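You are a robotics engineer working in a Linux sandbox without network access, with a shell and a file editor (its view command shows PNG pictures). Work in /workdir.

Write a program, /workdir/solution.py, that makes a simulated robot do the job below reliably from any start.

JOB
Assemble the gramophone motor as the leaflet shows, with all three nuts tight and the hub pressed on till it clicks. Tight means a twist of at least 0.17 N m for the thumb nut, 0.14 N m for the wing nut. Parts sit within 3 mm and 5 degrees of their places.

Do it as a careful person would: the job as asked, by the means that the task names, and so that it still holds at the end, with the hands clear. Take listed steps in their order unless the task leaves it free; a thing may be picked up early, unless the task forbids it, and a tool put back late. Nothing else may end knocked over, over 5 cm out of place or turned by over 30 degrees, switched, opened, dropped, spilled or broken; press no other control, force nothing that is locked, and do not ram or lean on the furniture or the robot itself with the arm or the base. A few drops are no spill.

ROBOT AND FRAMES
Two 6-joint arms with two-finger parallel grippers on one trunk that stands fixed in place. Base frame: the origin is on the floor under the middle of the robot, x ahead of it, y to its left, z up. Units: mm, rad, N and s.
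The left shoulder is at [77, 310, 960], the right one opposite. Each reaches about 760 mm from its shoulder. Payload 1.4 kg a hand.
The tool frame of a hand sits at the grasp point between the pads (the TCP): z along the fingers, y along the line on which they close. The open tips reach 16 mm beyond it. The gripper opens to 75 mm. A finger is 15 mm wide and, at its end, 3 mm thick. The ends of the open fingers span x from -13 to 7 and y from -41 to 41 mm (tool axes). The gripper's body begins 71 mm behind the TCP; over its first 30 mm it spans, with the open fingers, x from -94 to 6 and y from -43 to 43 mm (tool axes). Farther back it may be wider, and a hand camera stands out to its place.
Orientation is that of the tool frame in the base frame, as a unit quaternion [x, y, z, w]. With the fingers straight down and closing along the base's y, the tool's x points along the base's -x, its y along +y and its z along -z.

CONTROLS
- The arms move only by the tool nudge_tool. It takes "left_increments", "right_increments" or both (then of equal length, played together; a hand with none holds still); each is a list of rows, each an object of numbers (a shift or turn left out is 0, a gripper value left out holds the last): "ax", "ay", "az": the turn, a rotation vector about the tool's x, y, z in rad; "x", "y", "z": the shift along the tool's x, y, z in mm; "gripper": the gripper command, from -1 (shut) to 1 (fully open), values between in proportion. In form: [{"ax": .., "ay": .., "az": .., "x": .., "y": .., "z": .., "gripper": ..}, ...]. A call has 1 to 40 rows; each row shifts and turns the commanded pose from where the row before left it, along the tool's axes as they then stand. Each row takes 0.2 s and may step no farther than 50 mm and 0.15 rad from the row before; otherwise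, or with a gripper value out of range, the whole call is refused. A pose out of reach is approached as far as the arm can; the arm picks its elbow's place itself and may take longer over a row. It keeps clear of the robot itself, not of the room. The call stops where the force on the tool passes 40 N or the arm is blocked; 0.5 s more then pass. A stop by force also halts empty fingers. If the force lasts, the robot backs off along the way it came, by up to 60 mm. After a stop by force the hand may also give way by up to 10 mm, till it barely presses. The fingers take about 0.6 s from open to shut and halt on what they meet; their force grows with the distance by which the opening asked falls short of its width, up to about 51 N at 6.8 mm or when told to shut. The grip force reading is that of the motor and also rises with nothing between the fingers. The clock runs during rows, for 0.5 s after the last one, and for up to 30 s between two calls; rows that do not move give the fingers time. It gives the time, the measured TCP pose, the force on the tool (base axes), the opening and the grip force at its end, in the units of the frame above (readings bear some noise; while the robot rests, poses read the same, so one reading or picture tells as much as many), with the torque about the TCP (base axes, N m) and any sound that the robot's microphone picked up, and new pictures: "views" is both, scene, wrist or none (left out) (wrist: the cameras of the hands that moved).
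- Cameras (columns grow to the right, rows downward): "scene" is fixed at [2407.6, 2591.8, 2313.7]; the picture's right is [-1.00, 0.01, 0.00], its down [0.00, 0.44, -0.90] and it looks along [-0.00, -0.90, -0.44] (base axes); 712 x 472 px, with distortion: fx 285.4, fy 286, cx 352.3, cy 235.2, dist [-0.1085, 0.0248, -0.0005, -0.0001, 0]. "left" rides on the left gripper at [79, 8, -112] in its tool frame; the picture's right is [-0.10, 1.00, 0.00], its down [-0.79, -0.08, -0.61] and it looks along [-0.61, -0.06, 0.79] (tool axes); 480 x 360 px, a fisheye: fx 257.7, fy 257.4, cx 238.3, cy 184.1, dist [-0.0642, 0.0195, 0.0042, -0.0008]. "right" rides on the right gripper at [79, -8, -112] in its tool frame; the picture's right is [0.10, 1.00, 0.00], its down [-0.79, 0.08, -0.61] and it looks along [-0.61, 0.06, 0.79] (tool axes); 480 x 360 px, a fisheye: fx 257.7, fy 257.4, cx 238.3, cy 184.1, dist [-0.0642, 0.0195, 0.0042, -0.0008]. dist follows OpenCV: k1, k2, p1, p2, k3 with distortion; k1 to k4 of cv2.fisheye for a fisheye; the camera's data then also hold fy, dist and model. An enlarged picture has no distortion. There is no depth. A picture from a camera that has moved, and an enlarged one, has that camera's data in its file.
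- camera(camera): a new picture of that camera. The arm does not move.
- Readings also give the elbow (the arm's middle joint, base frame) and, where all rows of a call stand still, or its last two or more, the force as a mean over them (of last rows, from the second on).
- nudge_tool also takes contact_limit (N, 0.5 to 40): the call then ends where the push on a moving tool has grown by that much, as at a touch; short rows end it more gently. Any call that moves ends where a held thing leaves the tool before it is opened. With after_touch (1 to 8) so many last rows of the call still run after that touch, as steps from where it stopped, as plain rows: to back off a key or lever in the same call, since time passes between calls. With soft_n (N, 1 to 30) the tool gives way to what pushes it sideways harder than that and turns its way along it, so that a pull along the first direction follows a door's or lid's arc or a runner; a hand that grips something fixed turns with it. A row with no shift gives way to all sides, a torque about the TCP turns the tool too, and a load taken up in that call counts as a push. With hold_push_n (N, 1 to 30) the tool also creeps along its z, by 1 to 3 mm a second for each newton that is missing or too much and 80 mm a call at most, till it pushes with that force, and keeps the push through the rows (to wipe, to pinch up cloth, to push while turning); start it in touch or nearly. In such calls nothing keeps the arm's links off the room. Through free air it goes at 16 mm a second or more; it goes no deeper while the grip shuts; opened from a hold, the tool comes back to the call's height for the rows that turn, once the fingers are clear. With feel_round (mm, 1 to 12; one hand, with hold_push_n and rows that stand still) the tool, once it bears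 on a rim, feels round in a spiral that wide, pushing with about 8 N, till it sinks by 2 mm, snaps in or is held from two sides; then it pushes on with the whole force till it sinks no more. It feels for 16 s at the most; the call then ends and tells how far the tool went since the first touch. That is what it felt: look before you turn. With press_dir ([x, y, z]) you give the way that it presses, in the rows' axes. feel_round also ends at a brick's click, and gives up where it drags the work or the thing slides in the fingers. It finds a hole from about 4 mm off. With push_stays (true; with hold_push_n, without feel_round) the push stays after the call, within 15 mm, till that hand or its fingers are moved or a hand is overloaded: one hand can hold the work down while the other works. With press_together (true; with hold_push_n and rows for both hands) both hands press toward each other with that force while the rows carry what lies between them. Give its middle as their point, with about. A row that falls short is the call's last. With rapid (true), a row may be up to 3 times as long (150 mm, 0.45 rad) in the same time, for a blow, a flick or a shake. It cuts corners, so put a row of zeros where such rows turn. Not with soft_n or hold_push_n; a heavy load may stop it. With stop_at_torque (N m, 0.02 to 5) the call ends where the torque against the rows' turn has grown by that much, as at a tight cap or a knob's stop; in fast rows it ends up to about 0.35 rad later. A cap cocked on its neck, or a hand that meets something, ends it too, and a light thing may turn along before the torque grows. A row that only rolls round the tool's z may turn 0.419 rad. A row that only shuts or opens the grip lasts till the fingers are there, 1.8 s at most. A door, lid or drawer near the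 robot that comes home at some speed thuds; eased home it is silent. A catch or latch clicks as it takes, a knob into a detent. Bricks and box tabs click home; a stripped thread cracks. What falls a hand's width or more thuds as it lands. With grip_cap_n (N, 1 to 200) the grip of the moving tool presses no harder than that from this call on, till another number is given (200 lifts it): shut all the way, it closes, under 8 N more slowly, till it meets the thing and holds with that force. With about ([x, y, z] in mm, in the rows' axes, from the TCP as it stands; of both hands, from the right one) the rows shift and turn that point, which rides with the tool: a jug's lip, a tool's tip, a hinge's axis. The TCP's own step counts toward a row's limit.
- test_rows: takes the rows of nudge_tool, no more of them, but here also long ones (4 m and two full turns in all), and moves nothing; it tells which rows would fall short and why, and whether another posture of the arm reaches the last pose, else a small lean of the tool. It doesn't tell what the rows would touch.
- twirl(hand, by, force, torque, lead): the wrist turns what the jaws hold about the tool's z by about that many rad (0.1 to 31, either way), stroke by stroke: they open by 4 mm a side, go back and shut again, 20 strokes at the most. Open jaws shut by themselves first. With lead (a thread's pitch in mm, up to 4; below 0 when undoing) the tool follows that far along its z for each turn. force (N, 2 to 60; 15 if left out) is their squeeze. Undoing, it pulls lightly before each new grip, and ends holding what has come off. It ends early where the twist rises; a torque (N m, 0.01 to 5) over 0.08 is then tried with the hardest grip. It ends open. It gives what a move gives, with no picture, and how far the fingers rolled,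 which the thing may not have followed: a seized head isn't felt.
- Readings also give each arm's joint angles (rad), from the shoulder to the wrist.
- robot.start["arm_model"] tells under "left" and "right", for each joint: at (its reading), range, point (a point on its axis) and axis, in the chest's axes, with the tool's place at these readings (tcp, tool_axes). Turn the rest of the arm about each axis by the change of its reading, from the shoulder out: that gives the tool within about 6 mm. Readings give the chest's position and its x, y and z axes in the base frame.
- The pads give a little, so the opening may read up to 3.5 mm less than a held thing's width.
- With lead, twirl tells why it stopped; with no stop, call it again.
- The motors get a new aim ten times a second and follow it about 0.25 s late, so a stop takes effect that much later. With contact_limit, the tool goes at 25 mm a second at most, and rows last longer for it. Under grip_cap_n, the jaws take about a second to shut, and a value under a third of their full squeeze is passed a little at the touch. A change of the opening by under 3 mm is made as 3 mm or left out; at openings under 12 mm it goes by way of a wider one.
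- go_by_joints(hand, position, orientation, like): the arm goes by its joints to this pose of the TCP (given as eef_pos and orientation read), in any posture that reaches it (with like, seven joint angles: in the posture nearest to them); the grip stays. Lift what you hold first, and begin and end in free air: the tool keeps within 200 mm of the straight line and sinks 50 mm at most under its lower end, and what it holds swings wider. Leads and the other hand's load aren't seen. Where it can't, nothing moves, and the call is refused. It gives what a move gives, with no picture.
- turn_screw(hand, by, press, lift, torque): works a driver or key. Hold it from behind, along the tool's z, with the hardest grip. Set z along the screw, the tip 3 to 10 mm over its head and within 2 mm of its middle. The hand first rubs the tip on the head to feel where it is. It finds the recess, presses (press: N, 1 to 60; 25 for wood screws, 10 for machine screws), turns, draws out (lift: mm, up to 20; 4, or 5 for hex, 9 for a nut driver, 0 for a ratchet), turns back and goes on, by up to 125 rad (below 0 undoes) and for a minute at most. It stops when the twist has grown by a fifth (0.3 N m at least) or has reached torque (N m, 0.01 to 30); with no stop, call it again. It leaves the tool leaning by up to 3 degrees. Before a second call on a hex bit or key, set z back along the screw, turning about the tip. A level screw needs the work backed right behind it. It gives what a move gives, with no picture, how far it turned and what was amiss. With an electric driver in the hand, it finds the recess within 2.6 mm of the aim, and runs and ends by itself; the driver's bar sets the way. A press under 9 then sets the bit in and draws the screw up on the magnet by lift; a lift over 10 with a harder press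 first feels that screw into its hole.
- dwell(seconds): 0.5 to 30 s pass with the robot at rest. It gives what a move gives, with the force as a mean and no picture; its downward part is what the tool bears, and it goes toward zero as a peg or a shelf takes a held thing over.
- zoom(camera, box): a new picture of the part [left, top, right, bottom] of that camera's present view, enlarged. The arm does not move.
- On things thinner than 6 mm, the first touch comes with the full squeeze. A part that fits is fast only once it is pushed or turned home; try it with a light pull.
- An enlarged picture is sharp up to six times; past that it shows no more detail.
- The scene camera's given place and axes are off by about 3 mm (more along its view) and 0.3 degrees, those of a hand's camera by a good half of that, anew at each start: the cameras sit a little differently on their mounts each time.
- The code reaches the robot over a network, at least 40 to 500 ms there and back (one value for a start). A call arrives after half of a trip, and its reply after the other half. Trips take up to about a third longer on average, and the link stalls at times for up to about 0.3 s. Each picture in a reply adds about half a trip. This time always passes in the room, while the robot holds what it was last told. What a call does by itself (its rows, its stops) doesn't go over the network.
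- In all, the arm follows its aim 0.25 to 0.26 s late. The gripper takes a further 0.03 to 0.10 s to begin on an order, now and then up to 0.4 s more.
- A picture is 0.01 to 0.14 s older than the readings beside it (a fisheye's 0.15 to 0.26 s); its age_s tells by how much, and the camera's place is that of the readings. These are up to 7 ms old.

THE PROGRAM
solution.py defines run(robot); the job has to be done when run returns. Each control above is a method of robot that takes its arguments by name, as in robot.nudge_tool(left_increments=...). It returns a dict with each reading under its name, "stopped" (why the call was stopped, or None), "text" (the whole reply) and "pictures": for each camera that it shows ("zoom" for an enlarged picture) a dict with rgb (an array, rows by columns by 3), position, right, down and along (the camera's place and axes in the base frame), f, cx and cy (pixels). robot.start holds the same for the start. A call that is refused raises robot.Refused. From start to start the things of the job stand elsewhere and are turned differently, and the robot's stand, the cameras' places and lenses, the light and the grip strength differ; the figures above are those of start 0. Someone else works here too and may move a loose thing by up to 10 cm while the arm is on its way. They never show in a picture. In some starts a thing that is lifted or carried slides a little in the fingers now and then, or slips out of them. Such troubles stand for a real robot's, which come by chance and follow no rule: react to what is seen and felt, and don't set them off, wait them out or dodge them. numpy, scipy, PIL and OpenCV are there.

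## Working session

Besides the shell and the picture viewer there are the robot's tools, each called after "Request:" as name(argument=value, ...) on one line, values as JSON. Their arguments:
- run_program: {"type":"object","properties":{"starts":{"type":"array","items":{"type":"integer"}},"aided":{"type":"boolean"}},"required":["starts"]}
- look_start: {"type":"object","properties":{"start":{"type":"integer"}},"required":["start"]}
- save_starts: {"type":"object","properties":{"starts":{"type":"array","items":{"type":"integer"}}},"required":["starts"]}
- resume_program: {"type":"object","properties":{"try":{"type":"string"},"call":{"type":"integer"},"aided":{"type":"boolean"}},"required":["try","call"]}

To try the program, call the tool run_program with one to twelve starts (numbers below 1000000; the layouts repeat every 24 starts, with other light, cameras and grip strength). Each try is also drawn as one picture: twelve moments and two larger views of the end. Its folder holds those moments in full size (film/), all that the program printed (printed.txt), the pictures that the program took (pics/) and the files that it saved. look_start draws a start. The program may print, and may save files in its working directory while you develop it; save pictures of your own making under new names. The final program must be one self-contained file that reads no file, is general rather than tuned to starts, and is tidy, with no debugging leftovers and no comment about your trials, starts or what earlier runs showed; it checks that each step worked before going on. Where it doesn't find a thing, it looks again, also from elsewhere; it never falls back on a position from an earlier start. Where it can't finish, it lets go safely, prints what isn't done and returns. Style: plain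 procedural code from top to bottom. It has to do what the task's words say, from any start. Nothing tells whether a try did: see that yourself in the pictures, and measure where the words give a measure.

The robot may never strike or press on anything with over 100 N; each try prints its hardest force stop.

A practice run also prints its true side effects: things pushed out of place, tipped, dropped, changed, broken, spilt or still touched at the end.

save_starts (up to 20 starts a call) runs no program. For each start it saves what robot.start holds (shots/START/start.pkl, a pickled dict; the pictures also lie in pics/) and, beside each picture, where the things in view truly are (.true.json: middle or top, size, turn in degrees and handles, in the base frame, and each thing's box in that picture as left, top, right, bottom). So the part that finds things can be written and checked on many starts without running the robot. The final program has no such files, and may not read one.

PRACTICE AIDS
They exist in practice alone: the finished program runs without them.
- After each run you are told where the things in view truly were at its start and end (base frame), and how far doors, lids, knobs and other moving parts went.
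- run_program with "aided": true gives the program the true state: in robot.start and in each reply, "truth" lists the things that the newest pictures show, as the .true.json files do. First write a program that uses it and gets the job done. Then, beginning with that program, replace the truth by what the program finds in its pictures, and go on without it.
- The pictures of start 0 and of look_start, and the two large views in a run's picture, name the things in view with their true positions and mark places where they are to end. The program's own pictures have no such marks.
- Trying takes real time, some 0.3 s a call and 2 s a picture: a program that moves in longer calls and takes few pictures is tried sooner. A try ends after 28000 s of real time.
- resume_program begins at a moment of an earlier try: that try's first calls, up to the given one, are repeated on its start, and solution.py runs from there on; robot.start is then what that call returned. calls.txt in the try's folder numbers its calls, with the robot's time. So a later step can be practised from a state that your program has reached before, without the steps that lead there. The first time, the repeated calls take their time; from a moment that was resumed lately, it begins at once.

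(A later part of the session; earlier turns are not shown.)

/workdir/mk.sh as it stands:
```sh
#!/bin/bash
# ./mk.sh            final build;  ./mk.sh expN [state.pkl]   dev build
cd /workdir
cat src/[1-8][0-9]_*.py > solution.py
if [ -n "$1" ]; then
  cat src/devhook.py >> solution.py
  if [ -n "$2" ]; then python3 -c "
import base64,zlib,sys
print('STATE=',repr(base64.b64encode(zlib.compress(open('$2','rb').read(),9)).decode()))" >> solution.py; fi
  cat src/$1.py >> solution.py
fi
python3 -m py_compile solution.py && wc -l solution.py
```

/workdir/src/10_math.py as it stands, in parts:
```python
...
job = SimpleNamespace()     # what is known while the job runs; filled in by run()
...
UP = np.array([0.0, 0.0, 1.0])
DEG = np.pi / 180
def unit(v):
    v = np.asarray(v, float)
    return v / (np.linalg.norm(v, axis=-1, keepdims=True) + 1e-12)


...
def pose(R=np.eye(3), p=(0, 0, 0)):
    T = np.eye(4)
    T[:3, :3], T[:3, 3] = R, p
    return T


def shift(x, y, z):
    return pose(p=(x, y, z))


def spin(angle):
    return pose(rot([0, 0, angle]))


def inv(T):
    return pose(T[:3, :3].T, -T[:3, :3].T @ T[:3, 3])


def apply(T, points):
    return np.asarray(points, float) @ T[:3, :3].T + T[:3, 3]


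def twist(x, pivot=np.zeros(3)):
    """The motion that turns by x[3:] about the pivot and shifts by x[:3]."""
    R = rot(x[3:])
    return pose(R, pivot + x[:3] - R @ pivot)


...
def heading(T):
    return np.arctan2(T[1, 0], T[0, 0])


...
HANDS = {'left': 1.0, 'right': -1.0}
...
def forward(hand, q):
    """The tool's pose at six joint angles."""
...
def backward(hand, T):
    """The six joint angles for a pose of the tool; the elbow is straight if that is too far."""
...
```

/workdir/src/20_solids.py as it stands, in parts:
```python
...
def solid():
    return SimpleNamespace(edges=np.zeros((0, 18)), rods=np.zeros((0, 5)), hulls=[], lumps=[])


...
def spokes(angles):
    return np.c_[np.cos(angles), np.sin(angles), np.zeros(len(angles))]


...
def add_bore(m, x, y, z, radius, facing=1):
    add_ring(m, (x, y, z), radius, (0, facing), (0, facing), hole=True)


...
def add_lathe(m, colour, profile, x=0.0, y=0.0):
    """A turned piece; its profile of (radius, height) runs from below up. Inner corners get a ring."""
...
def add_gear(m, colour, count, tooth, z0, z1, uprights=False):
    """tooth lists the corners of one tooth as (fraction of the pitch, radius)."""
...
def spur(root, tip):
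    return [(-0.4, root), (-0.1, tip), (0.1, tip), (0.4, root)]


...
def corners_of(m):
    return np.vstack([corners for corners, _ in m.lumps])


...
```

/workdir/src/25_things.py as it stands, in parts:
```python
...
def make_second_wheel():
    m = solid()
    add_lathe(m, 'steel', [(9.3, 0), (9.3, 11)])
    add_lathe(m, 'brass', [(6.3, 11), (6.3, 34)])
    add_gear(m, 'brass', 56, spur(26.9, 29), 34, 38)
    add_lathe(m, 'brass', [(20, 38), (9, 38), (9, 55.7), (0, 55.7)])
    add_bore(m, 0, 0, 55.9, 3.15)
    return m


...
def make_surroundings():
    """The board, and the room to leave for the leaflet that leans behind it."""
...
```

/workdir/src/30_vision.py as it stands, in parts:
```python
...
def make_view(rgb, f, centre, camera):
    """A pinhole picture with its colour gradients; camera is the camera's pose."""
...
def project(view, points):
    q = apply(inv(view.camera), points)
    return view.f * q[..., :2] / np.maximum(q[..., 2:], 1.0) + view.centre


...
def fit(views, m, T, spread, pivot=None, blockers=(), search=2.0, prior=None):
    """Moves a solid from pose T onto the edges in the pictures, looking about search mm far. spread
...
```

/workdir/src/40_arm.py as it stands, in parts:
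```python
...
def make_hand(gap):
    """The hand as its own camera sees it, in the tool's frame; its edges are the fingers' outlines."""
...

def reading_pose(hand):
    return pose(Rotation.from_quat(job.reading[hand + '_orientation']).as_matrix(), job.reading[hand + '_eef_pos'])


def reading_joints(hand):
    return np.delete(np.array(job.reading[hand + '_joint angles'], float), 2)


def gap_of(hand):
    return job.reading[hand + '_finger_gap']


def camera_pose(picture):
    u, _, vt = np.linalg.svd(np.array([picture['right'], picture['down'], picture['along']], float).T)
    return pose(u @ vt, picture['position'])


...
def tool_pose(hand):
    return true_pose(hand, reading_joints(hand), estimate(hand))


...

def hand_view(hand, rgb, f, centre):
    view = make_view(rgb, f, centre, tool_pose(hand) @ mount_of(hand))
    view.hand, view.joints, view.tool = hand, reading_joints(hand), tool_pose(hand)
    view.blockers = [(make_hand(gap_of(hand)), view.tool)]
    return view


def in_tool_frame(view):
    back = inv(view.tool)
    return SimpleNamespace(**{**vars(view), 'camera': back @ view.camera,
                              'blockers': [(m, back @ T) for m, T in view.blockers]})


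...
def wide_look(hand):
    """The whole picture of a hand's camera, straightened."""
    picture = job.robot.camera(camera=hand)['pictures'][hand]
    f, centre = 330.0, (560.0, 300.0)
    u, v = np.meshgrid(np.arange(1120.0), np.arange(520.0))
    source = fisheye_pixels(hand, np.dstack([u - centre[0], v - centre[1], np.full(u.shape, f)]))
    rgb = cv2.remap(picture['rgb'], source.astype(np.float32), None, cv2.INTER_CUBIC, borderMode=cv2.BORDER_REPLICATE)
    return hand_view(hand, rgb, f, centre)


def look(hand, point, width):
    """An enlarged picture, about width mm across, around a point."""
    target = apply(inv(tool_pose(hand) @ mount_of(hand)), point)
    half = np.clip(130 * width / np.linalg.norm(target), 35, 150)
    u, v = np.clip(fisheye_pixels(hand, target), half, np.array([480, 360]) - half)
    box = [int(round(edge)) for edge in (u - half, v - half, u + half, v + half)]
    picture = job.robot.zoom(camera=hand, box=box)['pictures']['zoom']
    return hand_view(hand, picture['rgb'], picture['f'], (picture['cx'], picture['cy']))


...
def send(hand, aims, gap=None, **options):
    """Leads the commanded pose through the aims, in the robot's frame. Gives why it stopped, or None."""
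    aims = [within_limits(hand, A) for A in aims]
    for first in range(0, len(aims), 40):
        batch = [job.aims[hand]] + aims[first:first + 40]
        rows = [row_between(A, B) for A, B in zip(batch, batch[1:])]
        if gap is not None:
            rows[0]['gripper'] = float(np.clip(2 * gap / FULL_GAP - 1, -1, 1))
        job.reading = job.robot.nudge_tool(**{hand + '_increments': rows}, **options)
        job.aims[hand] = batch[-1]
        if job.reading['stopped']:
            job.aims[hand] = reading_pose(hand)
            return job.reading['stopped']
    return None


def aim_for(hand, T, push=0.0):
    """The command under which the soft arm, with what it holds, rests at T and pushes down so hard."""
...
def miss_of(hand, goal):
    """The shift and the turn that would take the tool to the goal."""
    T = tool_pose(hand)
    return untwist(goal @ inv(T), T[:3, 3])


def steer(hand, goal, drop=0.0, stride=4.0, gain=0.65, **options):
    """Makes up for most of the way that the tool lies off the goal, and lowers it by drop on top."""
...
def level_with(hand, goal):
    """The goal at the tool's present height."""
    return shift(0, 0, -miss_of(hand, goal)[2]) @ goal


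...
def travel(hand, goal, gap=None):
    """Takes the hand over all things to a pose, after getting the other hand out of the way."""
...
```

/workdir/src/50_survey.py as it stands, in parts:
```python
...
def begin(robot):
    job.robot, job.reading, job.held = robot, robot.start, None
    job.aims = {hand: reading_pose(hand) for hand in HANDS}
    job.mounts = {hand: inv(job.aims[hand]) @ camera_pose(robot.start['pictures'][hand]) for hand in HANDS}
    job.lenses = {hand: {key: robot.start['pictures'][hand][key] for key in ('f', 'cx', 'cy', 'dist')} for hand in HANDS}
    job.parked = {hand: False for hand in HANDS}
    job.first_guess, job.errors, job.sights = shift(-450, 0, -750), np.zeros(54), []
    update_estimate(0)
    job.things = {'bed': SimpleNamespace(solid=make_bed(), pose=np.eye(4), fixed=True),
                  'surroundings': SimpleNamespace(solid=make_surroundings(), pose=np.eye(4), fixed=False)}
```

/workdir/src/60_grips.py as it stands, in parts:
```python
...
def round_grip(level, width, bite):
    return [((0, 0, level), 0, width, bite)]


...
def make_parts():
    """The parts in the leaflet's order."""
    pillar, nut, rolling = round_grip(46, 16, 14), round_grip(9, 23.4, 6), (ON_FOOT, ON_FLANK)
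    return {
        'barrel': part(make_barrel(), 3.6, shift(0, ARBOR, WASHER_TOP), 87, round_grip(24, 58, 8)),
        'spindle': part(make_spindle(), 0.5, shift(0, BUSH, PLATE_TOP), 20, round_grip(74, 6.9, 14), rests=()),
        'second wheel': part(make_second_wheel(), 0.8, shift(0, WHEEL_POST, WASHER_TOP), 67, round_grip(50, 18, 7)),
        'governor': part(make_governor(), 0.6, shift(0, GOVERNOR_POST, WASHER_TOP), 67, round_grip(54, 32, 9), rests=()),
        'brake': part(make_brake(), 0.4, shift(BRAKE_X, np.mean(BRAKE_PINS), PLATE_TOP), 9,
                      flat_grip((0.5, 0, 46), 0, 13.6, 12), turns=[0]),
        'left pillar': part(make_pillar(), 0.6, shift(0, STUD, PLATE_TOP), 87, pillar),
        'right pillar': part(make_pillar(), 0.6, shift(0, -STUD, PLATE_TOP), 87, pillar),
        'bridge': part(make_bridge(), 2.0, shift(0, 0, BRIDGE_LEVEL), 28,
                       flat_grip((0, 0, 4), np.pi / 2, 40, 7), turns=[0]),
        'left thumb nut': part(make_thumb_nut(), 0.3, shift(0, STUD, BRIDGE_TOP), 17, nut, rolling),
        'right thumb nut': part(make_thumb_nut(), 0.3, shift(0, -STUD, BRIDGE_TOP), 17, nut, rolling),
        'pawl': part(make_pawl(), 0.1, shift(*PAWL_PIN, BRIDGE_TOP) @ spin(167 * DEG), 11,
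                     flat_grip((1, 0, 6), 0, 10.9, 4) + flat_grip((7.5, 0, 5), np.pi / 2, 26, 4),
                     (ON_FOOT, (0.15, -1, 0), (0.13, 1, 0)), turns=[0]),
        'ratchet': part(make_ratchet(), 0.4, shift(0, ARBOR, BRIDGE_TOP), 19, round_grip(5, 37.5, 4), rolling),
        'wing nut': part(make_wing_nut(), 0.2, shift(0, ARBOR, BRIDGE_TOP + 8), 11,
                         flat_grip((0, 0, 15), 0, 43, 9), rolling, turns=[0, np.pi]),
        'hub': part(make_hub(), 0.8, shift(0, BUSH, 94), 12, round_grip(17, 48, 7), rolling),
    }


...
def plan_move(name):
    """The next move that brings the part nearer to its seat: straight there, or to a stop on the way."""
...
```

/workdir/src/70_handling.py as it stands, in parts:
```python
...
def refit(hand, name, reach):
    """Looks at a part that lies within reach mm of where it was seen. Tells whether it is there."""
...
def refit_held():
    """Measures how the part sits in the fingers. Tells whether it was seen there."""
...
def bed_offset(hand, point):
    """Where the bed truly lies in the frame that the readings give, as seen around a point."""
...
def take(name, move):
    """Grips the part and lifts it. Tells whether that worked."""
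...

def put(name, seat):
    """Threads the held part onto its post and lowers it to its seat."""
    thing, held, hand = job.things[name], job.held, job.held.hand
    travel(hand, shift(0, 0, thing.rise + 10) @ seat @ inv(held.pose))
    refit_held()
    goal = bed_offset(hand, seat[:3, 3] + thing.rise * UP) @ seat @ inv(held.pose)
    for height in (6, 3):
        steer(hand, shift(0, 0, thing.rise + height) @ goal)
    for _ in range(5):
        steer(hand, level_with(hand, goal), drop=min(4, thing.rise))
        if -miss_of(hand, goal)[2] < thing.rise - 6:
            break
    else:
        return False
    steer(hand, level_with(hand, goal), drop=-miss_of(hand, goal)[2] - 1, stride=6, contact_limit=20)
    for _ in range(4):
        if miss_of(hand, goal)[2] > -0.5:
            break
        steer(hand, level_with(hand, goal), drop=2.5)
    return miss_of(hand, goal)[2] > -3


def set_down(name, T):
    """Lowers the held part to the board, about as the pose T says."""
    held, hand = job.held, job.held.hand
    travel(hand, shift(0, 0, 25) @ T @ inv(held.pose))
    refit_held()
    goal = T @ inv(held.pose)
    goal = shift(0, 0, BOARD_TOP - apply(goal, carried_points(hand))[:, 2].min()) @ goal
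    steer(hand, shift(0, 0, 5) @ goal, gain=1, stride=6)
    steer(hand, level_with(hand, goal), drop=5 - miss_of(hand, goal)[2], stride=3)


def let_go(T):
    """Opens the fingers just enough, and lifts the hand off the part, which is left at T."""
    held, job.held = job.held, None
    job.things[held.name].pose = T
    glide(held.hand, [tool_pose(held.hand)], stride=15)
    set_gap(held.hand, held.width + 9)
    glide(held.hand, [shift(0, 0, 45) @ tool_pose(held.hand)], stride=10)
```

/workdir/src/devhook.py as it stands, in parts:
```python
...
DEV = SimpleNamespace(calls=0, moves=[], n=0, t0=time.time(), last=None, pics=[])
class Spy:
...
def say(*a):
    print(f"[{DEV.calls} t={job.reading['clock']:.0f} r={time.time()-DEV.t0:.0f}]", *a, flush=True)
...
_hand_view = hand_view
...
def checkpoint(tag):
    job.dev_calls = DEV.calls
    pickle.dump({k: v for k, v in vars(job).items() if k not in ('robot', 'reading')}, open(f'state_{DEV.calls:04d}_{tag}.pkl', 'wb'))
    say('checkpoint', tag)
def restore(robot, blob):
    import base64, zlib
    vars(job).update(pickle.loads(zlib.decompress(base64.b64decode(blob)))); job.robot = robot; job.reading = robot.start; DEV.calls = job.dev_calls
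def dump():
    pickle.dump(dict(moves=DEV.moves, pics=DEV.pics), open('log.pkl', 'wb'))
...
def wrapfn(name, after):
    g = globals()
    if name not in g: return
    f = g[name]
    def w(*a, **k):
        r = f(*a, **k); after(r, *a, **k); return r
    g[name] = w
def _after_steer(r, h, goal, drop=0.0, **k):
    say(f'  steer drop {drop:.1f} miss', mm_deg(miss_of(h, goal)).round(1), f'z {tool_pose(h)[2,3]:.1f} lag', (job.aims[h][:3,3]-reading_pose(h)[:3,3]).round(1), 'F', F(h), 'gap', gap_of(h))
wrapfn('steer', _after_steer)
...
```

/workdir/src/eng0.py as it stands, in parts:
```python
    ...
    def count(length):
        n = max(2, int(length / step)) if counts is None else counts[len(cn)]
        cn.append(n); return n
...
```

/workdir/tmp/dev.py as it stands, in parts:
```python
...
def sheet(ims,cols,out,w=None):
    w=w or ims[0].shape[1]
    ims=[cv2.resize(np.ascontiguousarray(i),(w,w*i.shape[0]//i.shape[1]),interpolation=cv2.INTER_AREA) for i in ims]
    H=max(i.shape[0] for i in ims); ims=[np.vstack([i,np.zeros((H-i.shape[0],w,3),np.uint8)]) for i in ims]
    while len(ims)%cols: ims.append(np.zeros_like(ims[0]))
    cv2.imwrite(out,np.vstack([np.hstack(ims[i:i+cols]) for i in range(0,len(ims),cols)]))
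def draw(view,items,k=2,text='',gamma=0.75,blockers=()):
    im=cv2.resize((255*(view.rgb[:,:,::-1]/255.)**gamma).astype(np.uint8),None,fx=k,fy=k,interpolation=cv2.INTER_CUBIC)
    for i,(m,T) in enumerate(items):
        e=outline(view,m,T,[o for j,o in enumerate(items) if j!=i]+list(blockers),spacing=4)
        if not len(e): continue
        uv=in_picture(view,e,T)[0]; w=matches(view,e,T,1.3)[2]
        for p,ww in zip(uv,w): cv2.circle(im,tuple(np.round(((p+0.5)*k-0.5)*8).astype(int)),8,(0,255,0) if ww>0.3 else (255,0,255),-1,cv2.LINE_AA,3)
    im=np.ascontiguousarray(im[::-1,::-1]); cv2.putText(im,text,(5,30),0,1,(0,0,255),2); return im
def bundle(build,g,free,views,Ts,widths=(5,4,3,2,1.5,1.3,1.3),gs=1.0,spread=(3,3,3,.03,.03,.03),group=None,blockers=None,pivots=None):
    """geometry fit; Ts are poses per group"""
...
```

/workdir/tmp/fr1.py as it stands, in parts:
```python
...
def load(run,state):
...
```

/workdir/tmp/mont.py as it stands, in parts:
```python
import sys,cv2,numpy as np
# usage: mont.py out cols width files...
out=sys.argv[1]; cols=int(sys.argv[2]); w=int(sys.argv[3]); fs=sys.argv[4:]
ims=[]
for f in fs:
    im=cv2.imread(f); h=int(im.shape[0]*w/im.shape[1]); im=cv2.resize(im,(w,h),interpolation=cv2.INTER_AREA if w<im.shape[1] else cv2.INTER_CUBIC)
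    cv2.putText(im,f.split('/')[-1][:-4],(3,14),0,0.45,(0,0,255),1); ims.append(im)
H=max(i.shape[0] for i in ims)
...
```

```bash
cd /workdir && python3 - <<'E'
def sub(f,a,b):
    s=open(f).read(); assert s.count(a)==1,(f,a,s.count(a)); open(f,'w').write(s.replace(a,b))
f='src/40_arm.py'
sub(f,'''def reading_pose(hand):
    return pose(Rotation.from_quat(job.reading[hand + '_orientation']).as_matrix(), job.reading[hand + '_eef_pos'])


def reading_joints(hand):
    return np.delete(np.array(job.reading[hand + '_joint angles'], float), 2)
''','''def note_reading(reply):
    job.reading = reply
    job.read_poses = {hand: pose(forward(hand, np.delete(reply[hand + '_joint angles'], 2))[:3, :3],
                                 reply[hand + '_eef_pos']) for hand in HANDS}


def reading_joints(hand):
    return backward(hand, job.read_poses[hand])
''')
sub(f,'''def hand_view(hand, rgb, f, centre):
''','''def hand_view(hand, picture, rgb, f, centre):
    job.read_poses[hand] = camera_pose(picture) @ inv(job.lenses[hand]['mount'])
''')
sub(f,'return hand_view(hand, rgb, f, centre)','return hand_view(hand, picture, rgb, f, centre)')
sub(f,"return hand_view(hand, picture['rgb'],","return hand_view(hand, picture, picture['rgb'],")
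sub(f,"job.reading = job.robot.nudge_tool(**{hand + '_increments': rows}, **options)","note_reading(job.robot.nudge_tool(**{hand + '_increments': rows}, **options))")
sub(f,"job.aims[hand] = reading_pose(hand)","job.aims[hand] = job.read_poses[hand]")
f='src/50_survey.py'
sub(f,'''    job.robot, job.reading, job.held = robot, robot.start, None
    job.aims = {hand: reading_pose(hand) for hand in HANDS}
''','''    job.robot, job.held = robot, None
    note_reading(robot.start)
    job.aims = dict(job.read_poses)
''')
sub(f,'''{hand: {key: robot.start['pictures'][hand][key] for key in ('f', 'cx', 'cy', 'dist')} for hand in HANDS}''',
 '''{hand: dict(robot.start['pictures'][hand], rgb=None, mount=job.mounts[hand]) for hand in HANDS}''')
f='src/devhook.py'
sub(f,'''def hand_view(hand, rgb, f, centre):
    v = _hand_view(hand, rgb, f, centre)''','''def reading_pose(h): return job.read_poses[h]
def hand_view(hand, picture, rgb, f, centre):
    v = _hand_view(hand, picture, rgb, f, centre)''')
sub(f,"job.reading = robot.start; DEV.calls = job.dev_calls","note_reading(robot.start); DEV.calls = job.dev_calls")
open(f,'a').write('''def refresh_parts():
    fresh = make_parts()
    for n in fresh:
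        fresh[n].pose, fresh[n].fixed = job.things[n].pose, job.things[n].fixed
    job.things.update(fresh); job.things['surroundings'].solid = make_surroundings()
''')
E
python3 - <<'E'
exec(open('/workdir/tmp/dev.py').read())
s=pickle.load(open('/workdir/shots/1/start.pkl','rb')); note_reading(s)
for fn in ('runs/017_start1/state_0077_barrel.pkl','runs/009_start1/state_0038_cal.pkl'):
    S=pickle.load(open('/workdir/'+fn,'rb'))
    for h in HANDS: S['lenses'][h]['mount']=inv(job.read_poses[h])@camera_pose(s['pictures'][h])
    pickle.dump(S,open('/workdir/'+fn,'wb'))
E
python3 - <<'E'
f='/workdir/src/70_handling.py'
s=open(f).read()
a=s.index('def put(name, seat):'); b=s.index('def set_down(')
s=s[:a]+'''def height_over(hand, goal):
    return -miss_of(hand, goal)[2]


def slack(hand):
    """How far the command lies below that which would hold the tool where it is."""
    return (aim_for(hand, tool_pose(hand)) - job.aims[hand])[2, 3]


def bear_down(hand, goal, overshoot, most=5.0, **options):
    """Steers toward the goal from above, keeping the command about overshoot mm below the tool."""
    return steer(hand, level_with(hand, goal), drop=float(np.clip(overshoot - slack(hand), -most, most)), **options)


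def seat_goal(seat, rise):
    """The tool's pose at which the held part is on its seat, as a new picture shows it."""
    return bed_offset(job.held.hand, seat[:3, 3] + rise * UP) @ seat @ inv(job.held.pose)


def thread_on(seat, rise):
    """Brings the held part down on its post, and slides it round lightly if it bears on the rim.
    Gives the tool's pose for the seat, or None if the part did not go on."""
    hand = job.held.hand
    refit_held()
    goal = seat_goal(seat, rise)
    steer(hand, shift(0, 0, rise + 6) @ goal, gain=0.8)
    goal = seat_goal(seat, rise)
    for _ in range(3):
        steer(hand, level_with(hand, goal), drop=max(height_over(hand, goal) - rise - 2, 0.5))
        if np.linalg.norm(miss_of(hand, goal)[:2]) < 0.9:
            break
    ahead = heading(tool_pose(hand))
    offsets = [0 * UP] * 3 + list(1.8 * spokes(ahead + np.arange(7) * np.pi / 3))
    for number, offset in enumerate(offsets):
        if number == 2:
            refit_held()
            goal = seat_goal(seat, rise)
        bear_down(hand, pose(p=offset) @ goal, 7, gain=0.65 if number < 3 else 0.9)
        if height_over(hand, goal) < max(rise - 5, rise / 2):
            return goal if np.linalg.norm(miss_of(hand, goal)[:2]) < 4.5 else None
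    return None


def lower(goal):
    """Lowers the held part along its post till it bears. Tells how far it is then above the goal."""
    hand = job.held.hand
    steer(hand, level_with(hand, goal), drop=max(height_over(hand, goal) - slack(hand), 0.5), stride=6)
    for _ in range(4):
        if height_over(hand, goal) < 0.5 or slack(hand) > 6:
            break
        bear_down(hand, goal, 8)
    return height_over(hand, goal)


def put(name, seat):
    """Threads the held part onto its post and lowers it to its seat."""
    thing, held, hand = job.things[name], job.held, job.held.hand
    travel(hand, shift(0, 0, thing.rise + 14) @ seat @ inv(held.pose))
    goal = thread_on(seat, thing.rise)
    return goal is not None and lower(goal) < 3


'''+s[b:]
open(f,'w').write(s)
E
cd /workdir; cat > src/exp12.py <<'E'
def run(robot):
    restore(Spy(robot), STATE)
    try:
        refresh_parts()
        for n in list(make_parts())[:8]:
          th=job.things[n]
          if th.fixed: continue
          for k in range(3):
            mv=plan_move(n)
            if mv is None: say('NO MOVE',n); return
            say('=====',n,mv.hand,'cost %.2f'%mv.cost,'staging' if mv.rest is not None else '','yaw',round(heading(mv.start)/DEG),round(heading(mv.goal)/DEG))
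            if not take(n,mv): say('take failed',gap_of(mv.hand)); return
            if mv.rest is not None: set_down(n,mv.goal); let_go(mv.rest); continue
            checkpoint('held')
            if not put(n,mv.goal): say('put failed'); checkpoint('fail'); refit_held(); seat_goal(mv.goal,0); return
            let_go(mv.goal); refit(mv.hand,n,3); th.pose=mv.goal; th.fixed=True; checkpoint(n.replace(' ','_')); break
    finally:
        dump()
E
sed -i "s/f'z {tool_pose(h)\[2,3\]:.1f} lag', (job.aims\[h\]\[:3,3\]-reading_pose(h)\[:3,3\]).round(1), 'F', F(h), 'gap', gap_of(h))/f'z {tool_pose(h)[2,3]:.1f} slack {slack(h):.1f} Fz {F(h)[2]}')/" src/devhook.py; grep -n "steer drop" src/devhook.py
./mk.sh exp12 runs/017_start1/state_0077_barrel.pkl
```

```text
58:    say(f'  steer drop {drop:.1f} miss', mm_deg(miss_of(h, goal)).round(1), f'z {tool_pose(h)[2,3]:.1f} slack {slack(h):.1f} Fz {F(h)[2]}')
1575 solution.py
```

Request:
resume_program(try="017_start1", call=77)

```text
start 1: the program ran to its end; ended at 192 s after 49 calls; force stops 0; side effects: gm second is still touched; picture: runs/020_start1/film.png
truly, at the start (base frame, mm): spring barrel middle [664.0, 239.0, 756.0], turned 113.0 degrees; second wheel middle [570.0, -220.0, 788.0], turned -90.0 degrees; turntable spindle middle [570.0, -370.0, 805.0], turned -90.0 degrees; governor middle [570.0, -300.0, 789.0], turned -90.0 degrees; speed brake middle [497.0, -360.0, 790.0], turned -90.0 degrees; pillar middle [490.0, -235.0, 791.0], turned -90.0 degrees; pillar middle [490.0, -295.0, 791.0], turned -90.0 degrees; motor bridge middle [475.0, 233.0, 771.0], turned -90.0 degrees; pawl middle [361.0, 141.0, 757.0], turned 121.0 degrees; ratchet wheel middle [558.0, 176.0, 756.0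], turned 27.0 degrees; thumb nut middle [344.0, -198.0, 759.0], turned -60.0 degrees; thumb nut middle [367.0, 208.0, 759.0], turned -106.0 degrees; wing nut middle [314.0, -77.0, 750.0], turned -179.0 degrees; turntable hub middle [615.0, 6.0, 768.0], turned -164.0 degrees; bridge rest middle [475.0, 233.0, 757.0], turned -90.0 degrees; peg board middle [530.0, -295.0, 767.0], turned -90.0 degrees
truly, at the end (base frame, mm): spring barrel middle [465.0, 15.0, 786.0], turned 69.0 degrees; second wheel middle [465.0, -30.0, 819.0], turned -34.0 degrees; turntable spindle middle [465.0, -66.0, 813.0], turned -61.0 degrees; governor middle [570.0, -300.0, 789.0], turned -90.0 degrees; pillar middle [490.0, -235.0, 791.0], turned -90.0 degrees; pillar middle [490.0, -295.0, 791.0], turned -90.0 degrees; motor bridge middle [475.0, 233.0, 771.0], turned -90.0 degrees; pawl middle [361.0, 141.0, 757.0], turned 121.0 degrees; ratchet wheel middle [558.0, 176.0, 756.0], turned 27.0 degrees; thumb nut middle [344.0, -198.0, 759.0], turned -60.0 degrees; thumb nut middle [367.0, 208.0, 759.0], turned -106.0 degrees; wing nut middle [314.0, -77.0, 750.0], turned -179.0 degrees; turntable hub middle [615.0, 6.0, 768.0], turned -164.0 degrees; motor bed middle [465.0, -35.0, 804.0], turned -90.0 degrees; repair board middle [475.0, -35.0, 746.0], turned -90.0 degrees; bridge rest middle [475.0, 233.0, 757.0], turned -90.0 degrees
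 12.3  0.2 -0.2 -0.1] z 91.5 slack 1.1 Fz -0.2
[98 t=158 r=73]   steer drop 5.0 miss [ 0.2  1.2  0.2 -0.  -0.2 -0. ] z 91.2 slack 5.9 Fz 3.2
[99 t=159 r=80]   steer drop 2.1 miss [ 0.9  0.3  0.1  0.1 -0.1 -0.2] z 91.1 slack 7.9 Fz 3.6
[103 t=163 r=96] ov6 refit right spindle score 0.59/406 moved [-0.5 -0.7  2.2 -0.1 -0.3 -0.2]
[103 t=163 r=96] checkpoint spindle
[103 t=163 r=97] ===== second wheel right cost 1.37  yaw 15 75
[104 t=166 r=100]   travel miss [ 1.   2.6 -4.1  0.   0.3  0.3] F [-6.2 -0.2 -0.2] gap 38.0 
[105 t=166 r=102] ov7 refit right second wheel score 0.43/554 moved [ 2.   1.3  2.2  0.3 -0.6 -1.5]
[107 t=168 r=106] ov8 refit right second wheel score 0.42/940 moved [ 0.7  1.1 -0.2 -0.3 -0.2 -0.2]
[108 t=170 r=108]   steer drop 0.0 miss [ 0.3  0.6 -0.8 -0.2 -0.2 -0.5] z 69.2 slack 3.1 Fz 0.6
[110 t=174 r=124]   took True gap 16.5 F [-1.1  0.1 -2.2] weight 2.2
[110 t=174 r=124] checkpoint held
[111 t=177 r=131]   travel miss [ 0.7  1.   2.4  0.5 -0.7  0. ] F [-2.8 -1.2 -1.5] gap 16.5 weight 1.8
[112 t=177 r=133] ov9 refit_held score 0.33/820 moved [-0.9  0.5  1.3  0.8 -0.8 -0.2]
[113 t=177 r=135] ov10 bed_offset right score 0.69/669 moved [-0.   0.3  1.4  0.1 -0.   0.1]
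[114 t=179 r=139]   steer drop 0.0 miss [ 0.5  0.5 -1.1  0.   0.2  0.2] z 152.9 slack -2.0 Fz -0.7
[115 t=179 r=141] ov11 bed_offset right score 0.69/663 moved [-0.3  0.1  1.3  0.  -0.   0.1]
[116 t=181 r=144]   steer drop 5.2 miss [ 0.1  1.2  2.8 -0.   0.2 -0.1] z 150.0 slack 0.3 Fz -0.4
[117 t=182 r=146]   steer drop 2.3 miss [-0.5  0.   0.4  0.   0.2 -0.2] z 149.6 slack 2.3 Fz -0.8
[118 t=183 r=150]   steer drop 4.7 miss [-0.4 -0.3  5.  -0.1  0.4 -0.1] z 144.6 slack 2.0 Fz -0.2
[119 t=184 r=157]   steer drop 5.0 miss [-1.  -0.4  0.2 -0.3  0.4 -0.1] z 144.4 slack 6.8 Fz 0.1
[120 t=184 r=159] ov12 refit_held score 0.35/821 moved [-0.1  0.3  0.8  0.7  1.  -0.3]
[121 t=184 r=161] ov13 bed_offset right score 0.70/649 moved [-0.2 -0.2  0.9 -0.   0.   0. ]
[122 t=187 r=167]   steer drop 0.1 miss [-1.1 -2.2  2.1  0.2  0.7 -0. ] z 142.4 slack 5.0 Fz 0.2
[123 t=188 r=175]   steer drop 2.0 miss [-2.2 -2.7  6.1 -0.2  0.3 -0.1] z 136.4 slack 0.9 Fz 0.4
[124 t=191 r=192]   steer drop 56.5 miss [-1.5 -2.  38.8 -1.1  0.8 -0. ] z 97.5 slack 18.7 Fz 4.5
[124 t=191 r=192] put failed
[124 t=191 r=192] checkpoint fail
[125 t=191 r=194] ov14 refit_held score 0.28/822 moved [ 0.7 -0.1 -1.3 -0.  -0.2 -0. ]
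[126 t=191 r=197] ov15 bed_offset right score 0.71/808 moved [ 0.2 -1.6  0.1  0.1  0.  -0.1]
```

```bash
cd /workdir && cut -c1-150 runs/020_start1/printed.txt | head -n -30
```

```text
[77 t=126 r=1] ===== spindle right cost 1.19  yaw 0 30
[79 t=133 r=10]   travel miss [ 1.2  2.1 -1.8  0.2  0.  -0.1] F [-9.3  1.5 -2. ] gap 27.0 
[80 t=133 r=11] ov1 refit right spindle score 0.57/407 moved [ 1.2  2.4  1.8  0.3 -0.   1.1]
[82 t=135 r=16] ov2 refit right spindle score 0.56/403 moved [-0.6  0.1  0.2  0.  -0.1  0.1]
[83 t=137 r=18]   steer drop 0.0 miss [-0.5  0.1 -2.4  0.1 -0.1  0.1] z 88.3 slack 4.1 Fz 0.8
[84 t=138 r=19]   steer drop 0.0 miss [ 1.4 -0.5  2.6 -0.3 -0.2 -0.3] z 83.3 slack 1.1 Fz 0.6
[85 t=139 r=20]   steer drop 0.0 miss [ 0.5 -1.1  2.6 -0.3 -0.3 -0.2] z 83.3 slack -1.0 Fz -0.8
[86 t=140 r=22]   steer drop 0.0 miss [ 0.2  0.1  1.5  0.1  0.  -0.1] z 84.3 slack -2.0 Fz -0.8
[88 t=144 r=33]   took True gap 6.0 F [-1.6 -0.1 -1.3] weight 1.0
[88 t=144 r=33] checkpoint held
[89 t=148 r=41]   travel miss [-0.1 -1.4 -3.1 -0.4  0.5 -0. ] F [3.2 1.  0.5] gap 6.0 weight -0.6
[90 t=148 r=43] ov3 refit_held score 0.46/332 moved [-0.8  0.  -2.1  0.  -0.2  0.2]
[91 t=148 r=45] ov4 bed_offset right score 0.71/1063 moved [-0.3  0.3  0.6  0.  -0.2  0. ]
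[92 t=150 r=48]   steer drop 0.0 miss [ 0.8  0.7 -1.7 -0.1 -0.2  0.2] z 118.2 slack 2.0 Fz 1.8
[93 t=150 r=49] ov5 bed_offset right score 0.70/1040 moved [-0.1 -0.2  0.5 -0.  -0.2  0. ]
[94 t=152 r=52]   steer drop 5.7 miss [ 0.4 -0.6  5.2 -0.1 -0.3  0.2] z 112.9 slack 2.4 Fz -0.2
[95 t=154 r=55]   steer drop 4.6 miss [ 0.7  1.   4.3  0.2 -0.2 -0.1] z 108.7 slack 2.7 Fz 0.8
[96 t=155 r=59]   steer drop 4.3 miss [ 0.4  1.   4.9  0.2 -0.1 -0.1] z 103.8 slack 2.1 Fz 0.4
```

```bash
cd /workdir/runs/020_start1; python3 ../../tmp/mont.py ../../tmp/a.png 3 530 ov_007.jpg ov_008.jpg ov_009.jpg ov_012.jpg ov_014.jpg ov_015.jpg
```

```text
(no output)
```

View /workdir/tmp/a.png

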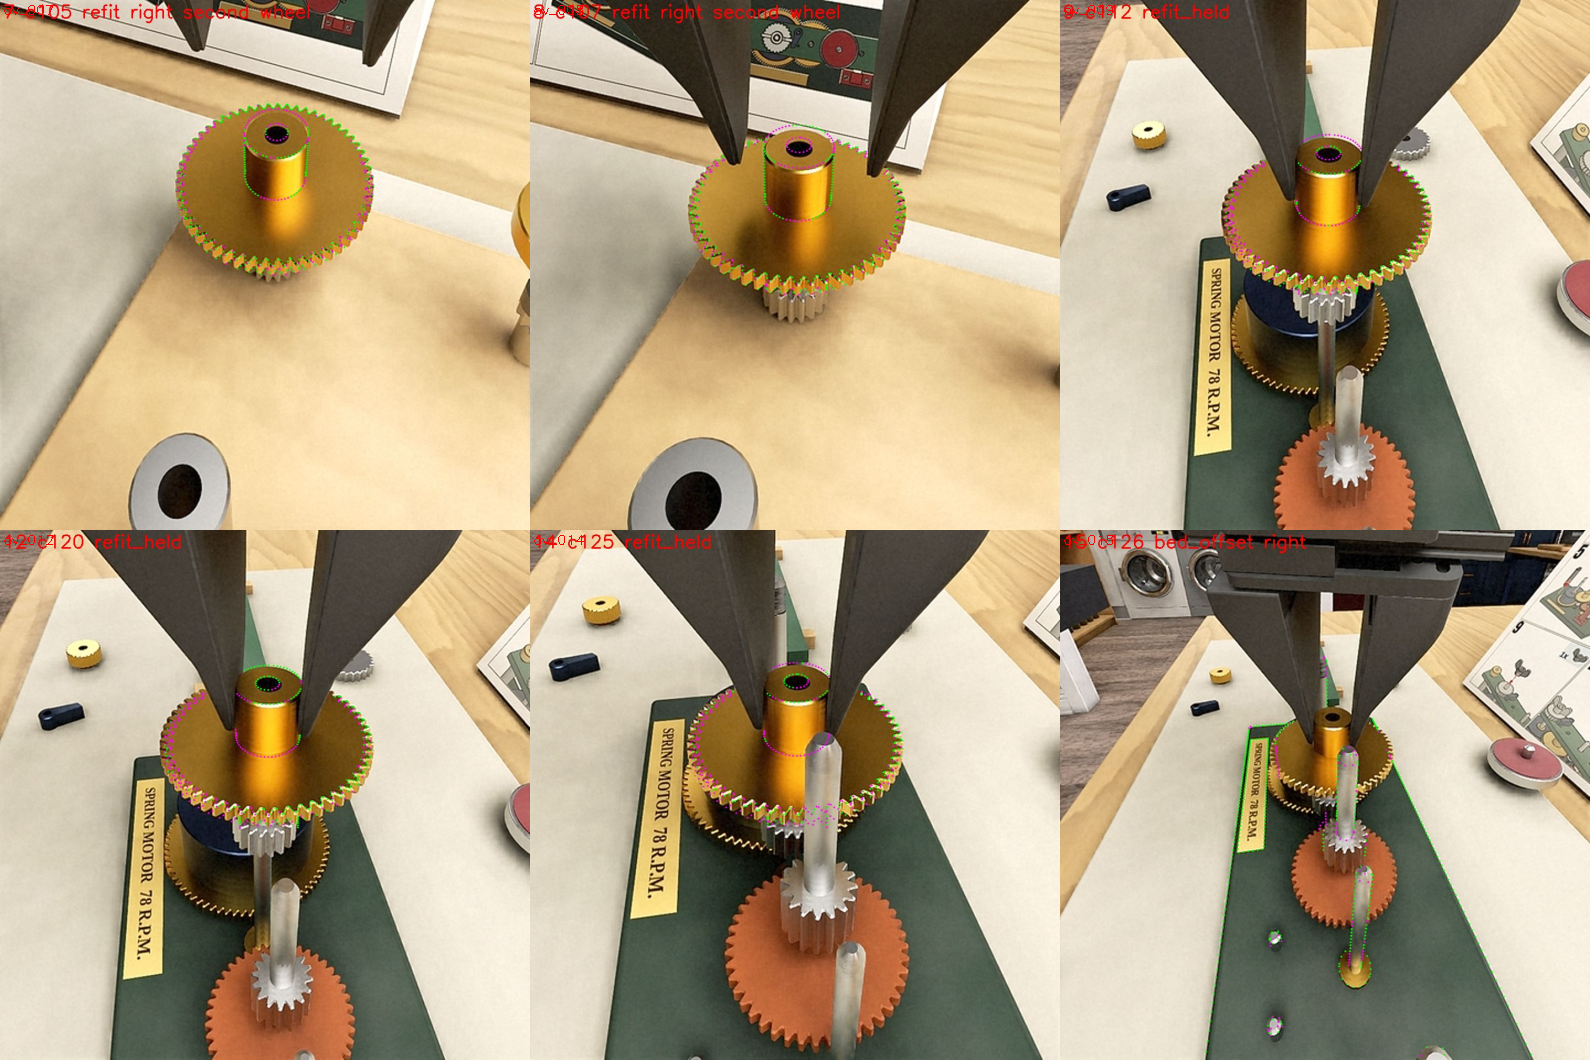

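```bash
cd /workdir && cat > tmp/hh.py <<'E'
exec(open('/workdir/tmp/dev.py').read())
def pics(run): return pickle.load(open(f'/workdir/runs/{run}/log.pkl','rb'))['pics']
def mk(p):
    v=make_view(p['rgb'],p['f'],p['centre'],p['camera']); v.tool=p['tool']; v.blockers=[(make_hand(p['gap']),v.tool)]
    return in_tool_frame(v) if p.get('tag')=='refit_held' else v
def crop(v,m,T,k=3,half=None,blockers=()):
    im=draw(v,[(m,T)],k=k,blockers=blockers); u=(480-project(v,apply(T,corners_of(m))))*k; a=np.maximum(u.min(0)-20,0).astype(int); b=(u.max(0)+20).astype(int)
    return im[a[1]:b[1],a[0]:b[0]]
E
cat > tmp/h4.py <<'E'
exec(open('/workdir/tmp/hh.py').read())
def build(g,n=56):
    m = solid()
    add_lathe(m, 'steel', [(g['pr'], 0), (g['pr'], 11)])
    add_lathe(m, 'brass', [(6.3, 11), (6.3, 34)])
    add_gear(m, 'brass', n, spur(g['root'],g['tip']), g['z0'], g['z1'])
    add_lathe(m, 'brass', [(20, g['z1']), (g['r'], g['z1']), (g['r'], 55.7), (0, 55.7)])
    add_bore(m, 0, 0, 55.9, g['bore'])
    return m
g=dict(pr=9.6,root=26.9,tip=28.8,z0=34,z1=38,r=9,bore=3.15)
P=[p for p in pics('020_start1') if p.get('ov') in (7,8,9,12)]; V=[mk(p) for p in P]
for z1 in (38,39,40,41):
  g.update(z1=z1,z0=z1-4); m=build(g); Ts=[]; sc=[]
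  for v,p in zip(V,P):
    rs=[fit([v],m,pose(p=d*unit(p['fit'][:3,3]-v.camera[:3,3]))@p['fit']@spin(k/3*2*np.pi/56),(3,3,3,.03,.03,.03),search=1.5) for k in range(3) for d in (-3,0,3)]
    r=max(rs,key=lambda r:r.score); Ts.append(r.pose); sc.append(r.score)
  print(z1,np.round(sc,2))
  g2,Ts=bundle(build,g,['root','tip','z0','z1','r','bore','pr'],V,Ts,widths=(2,1.5,1.3,1.3,1.3))
  if z1==40: sheet([crop(v,build(g2),T) for v,T in zip(V,Ts)],2,'tmp/a.png',600)
  for T,p in zip(Ts,P): print('   ',T[:3,3],T[:3,2],p['fit'][:3,3])
E
python3 tmp/h4.py
```

```text
38 [0.45 0.46 0.41 0.39]
root=27.12(0.25) tip=28.95(0.27) z0=35.61(0.20) z1=39.58(0.16) r=8.80(0.09) bore=3.30(0.07) pr=9.98(0.12) score 0.54
    [ 106.41 -184.05    9.45] [-0.  0.  1.] [ 107.34 -183.59   10.16]
    [ 106.53 -183.      9.38] [0. 0. 1.] [ 108.15 -182.68   10.  ]
    [18.23  0.16 55.9 ] [-0.35  0.01 -0.94] [15.27 -0.4  57.5 ]
    [18.12  0.25 55.95] [-0.35  0.   -0.94] [15.94 -0.82 58.03]
39 [0.48 0.5  0.47 0.46]
root=27.15(0.25) tip=28.97(0.27) z0=35.59(0.20) z1=39.57(0.15) r=8.80(0.09) bore=3.31(0.07) pr=9.98(0.12) score 0.54
    [ 106.54 -184.02    9.3 ] [-0.  0.  1.] [ 107.34 -183.59   10.16]
    [ 106.64 -182.95    9.28] [0. 0. 1.] [ 108.15 -182.68   10.  ]
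    [18.15  0.17 56.02] [-0.35  0.01 -0.94] [15.27 -0.4  57.5 ]
    [18.07  0.26 56.05] [-0.35  0.   -0.94] [15.94 -0.82 58.03]
40 [0.49 0.54 0.52 0.51]
root=26.96(0.25) tip=28.81(0.27) z0=35.78(0.19) z1=39.73(0.15) r=8.83(0.09) bore=3.29(0.06) pr=9.91(0.12) score 0.54
    [ 106.11 -184.08    9.76] [-0. -0.  1.] [ 107.34 -183.59   10.16]
    [ 106.1  -183.14    9.69] [0. 0. 1.] [ 108.15 -182.68   10.  ]
    [18.76  0.11 55.26] [-0.36  0.01 -0.93] [15.27 -0.4  57.5 ]
    [18.64  0.2  55.33] [-0.35  0.   -0.94] [15.94 -0.82 58.03]
41 [0.47 0.38 0.4  0.35]
root=26.70(0.25) tip=28.58(0.27) z0=36.25(0.19) z1=40.11(0.15) r=8.93(0.09) bore=3.25(0.07) pr=9.86(0.12) score 0.51
    [ 105.12 -184.34   10.58] [-0. -0.  1.] [ 107.34 -183.59   10.16]
    [ 106.11 -183.19   10.08] [-0.01 -0.    1.  ] [ 108.15 -182.68   10.  ]
    [19.18  0.06 54.67] [-0.35  0.01 -0.94] [15.27 -0.4  57.5 ]
    [19.14  0.15 54.68] [-0.35  0.   -0.94] [15.94 -0.82 58.03]
```

View /workdir/tmp/a.png

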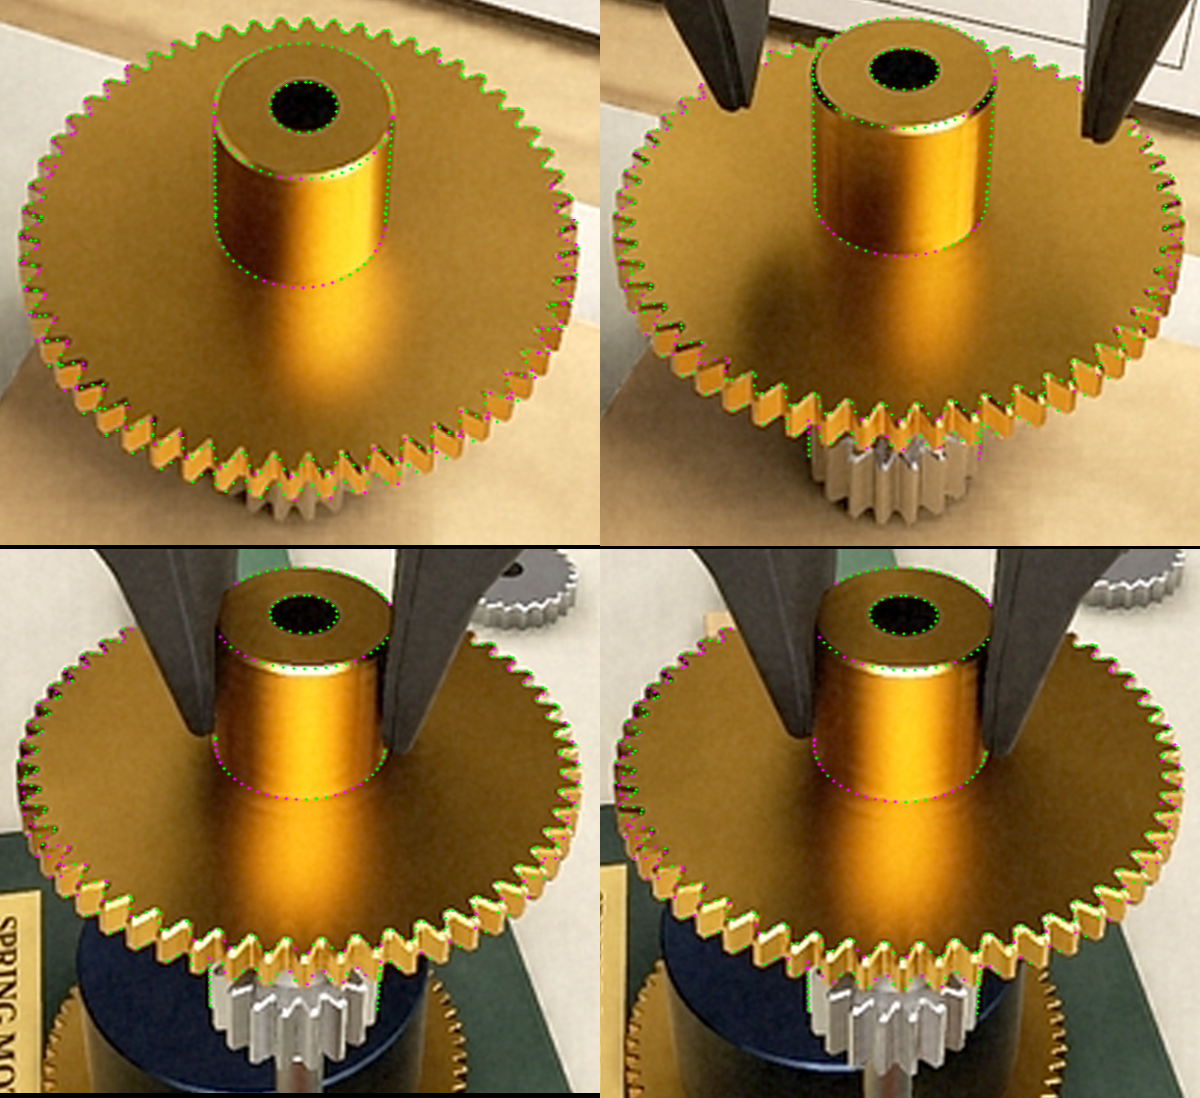

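```bash
cd /workdir && python3 - <<'E'
def sub(f,a,b):
    s=open(f).read(); assert s.count(a)==1,(f,a,s.count(a)); open(f,'w').write(s.replace(a,b))
f='src/25_things.py'
sub(f,'''[(9.3, 0), (9.3, 11)])
    add_lathe(m, 'brass', [(6.3, 11), (6.3, 34)])
    add_gear(m, 'brass', 56, spur(26.9, 29), 34, 38)
    add_lathe(m, 'brass', [(20, 38), (9, 38), (9, 55.7), (0, 55.7)])
    add_bore(m, 0, 0, 55.9, 3.15)''','''[(9.9, 0), (9.9, 8)])
    add_lathe(m, 'brass', [(6.3, 8), (6.3, 36)])
    add_gear(m, 'brass', 56, spur(27, 28.85), 35.8, 39.75)
    add_lathe(m, 'brass', [(8.85, 39.75), (8.85, 55.7), (0, 55.7)])
    add_bore(m, 0, 0, 55.9, 3.3)''')
sub('src/60_grips.py',"round_grip(50, 18, 7)","round_grip(50, 17.7, 6)")
sub('src/60_grips.py',"make_second_wheel(), 0.8","make_second_wheel(), 1.4")
f='src/70_handling.py'
s=open(f).read()
a=s.index('def lower(goal):'); b=s.index('def put(')
s=s[:a]+'''def wiggle(hand, point, turn):
    """Rocks the hand a little about a point, and turns it to and fro about the upright there."""
    A, pivot = job.aims[hand], apply(job.read_poses[hand] @ inv(tool_pose(hand)), point)
    phases = np.arange(1, 9) * np.pi / 4
    send(hand, [twist(np.r_[0, 0, 0, 0.012 * out[:2], turn * out[1]], pivot) @ A for out in spokes(phases)] + [A])


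def lower(goal):
    """Lowers the held part along its post till it bears. Tells how far it is then above the goal."""
    hand, round_part = job.held.hand, len(job.things[job.held.name].turns) > 2
    for overshoot in (0, 5, 8, 8, 12, 16, 20):
        height = height_over(hand, goal)
        if height < 0.3 or (height < 2.5 and slack(hand) > 6):
            break
        steer(hand, level_with(hand, goal), drop=max(height + overshoot - slack(hand), 0.5), stride=6)
        if height_over(hand, goal) > 2.5 and slack(hand) > 7:
            wiggle(hand, apply(tool_pose(hand), job.held.pose[:3, 3]), 0.1 if round_part else 0.01)
    return height_over(hand, goal)


'''+s[b:]
open(f,'w').write(s)
open('src/devhook.py','a').write('''wrapfn('wiggle', lambda r, h, *a: say(f'  wiggled z {tool_pose(h)[2,3]:.1f} slack {slack(h):.1f}'))
wrapfn('lower', lambda r, *a: say(f'  lowered, height {r:.1f}'))
''')
E
./mk.sh exp12 runs/020_start1/state_0103_spindle.pkl
```

```text
1586 solution.py
```

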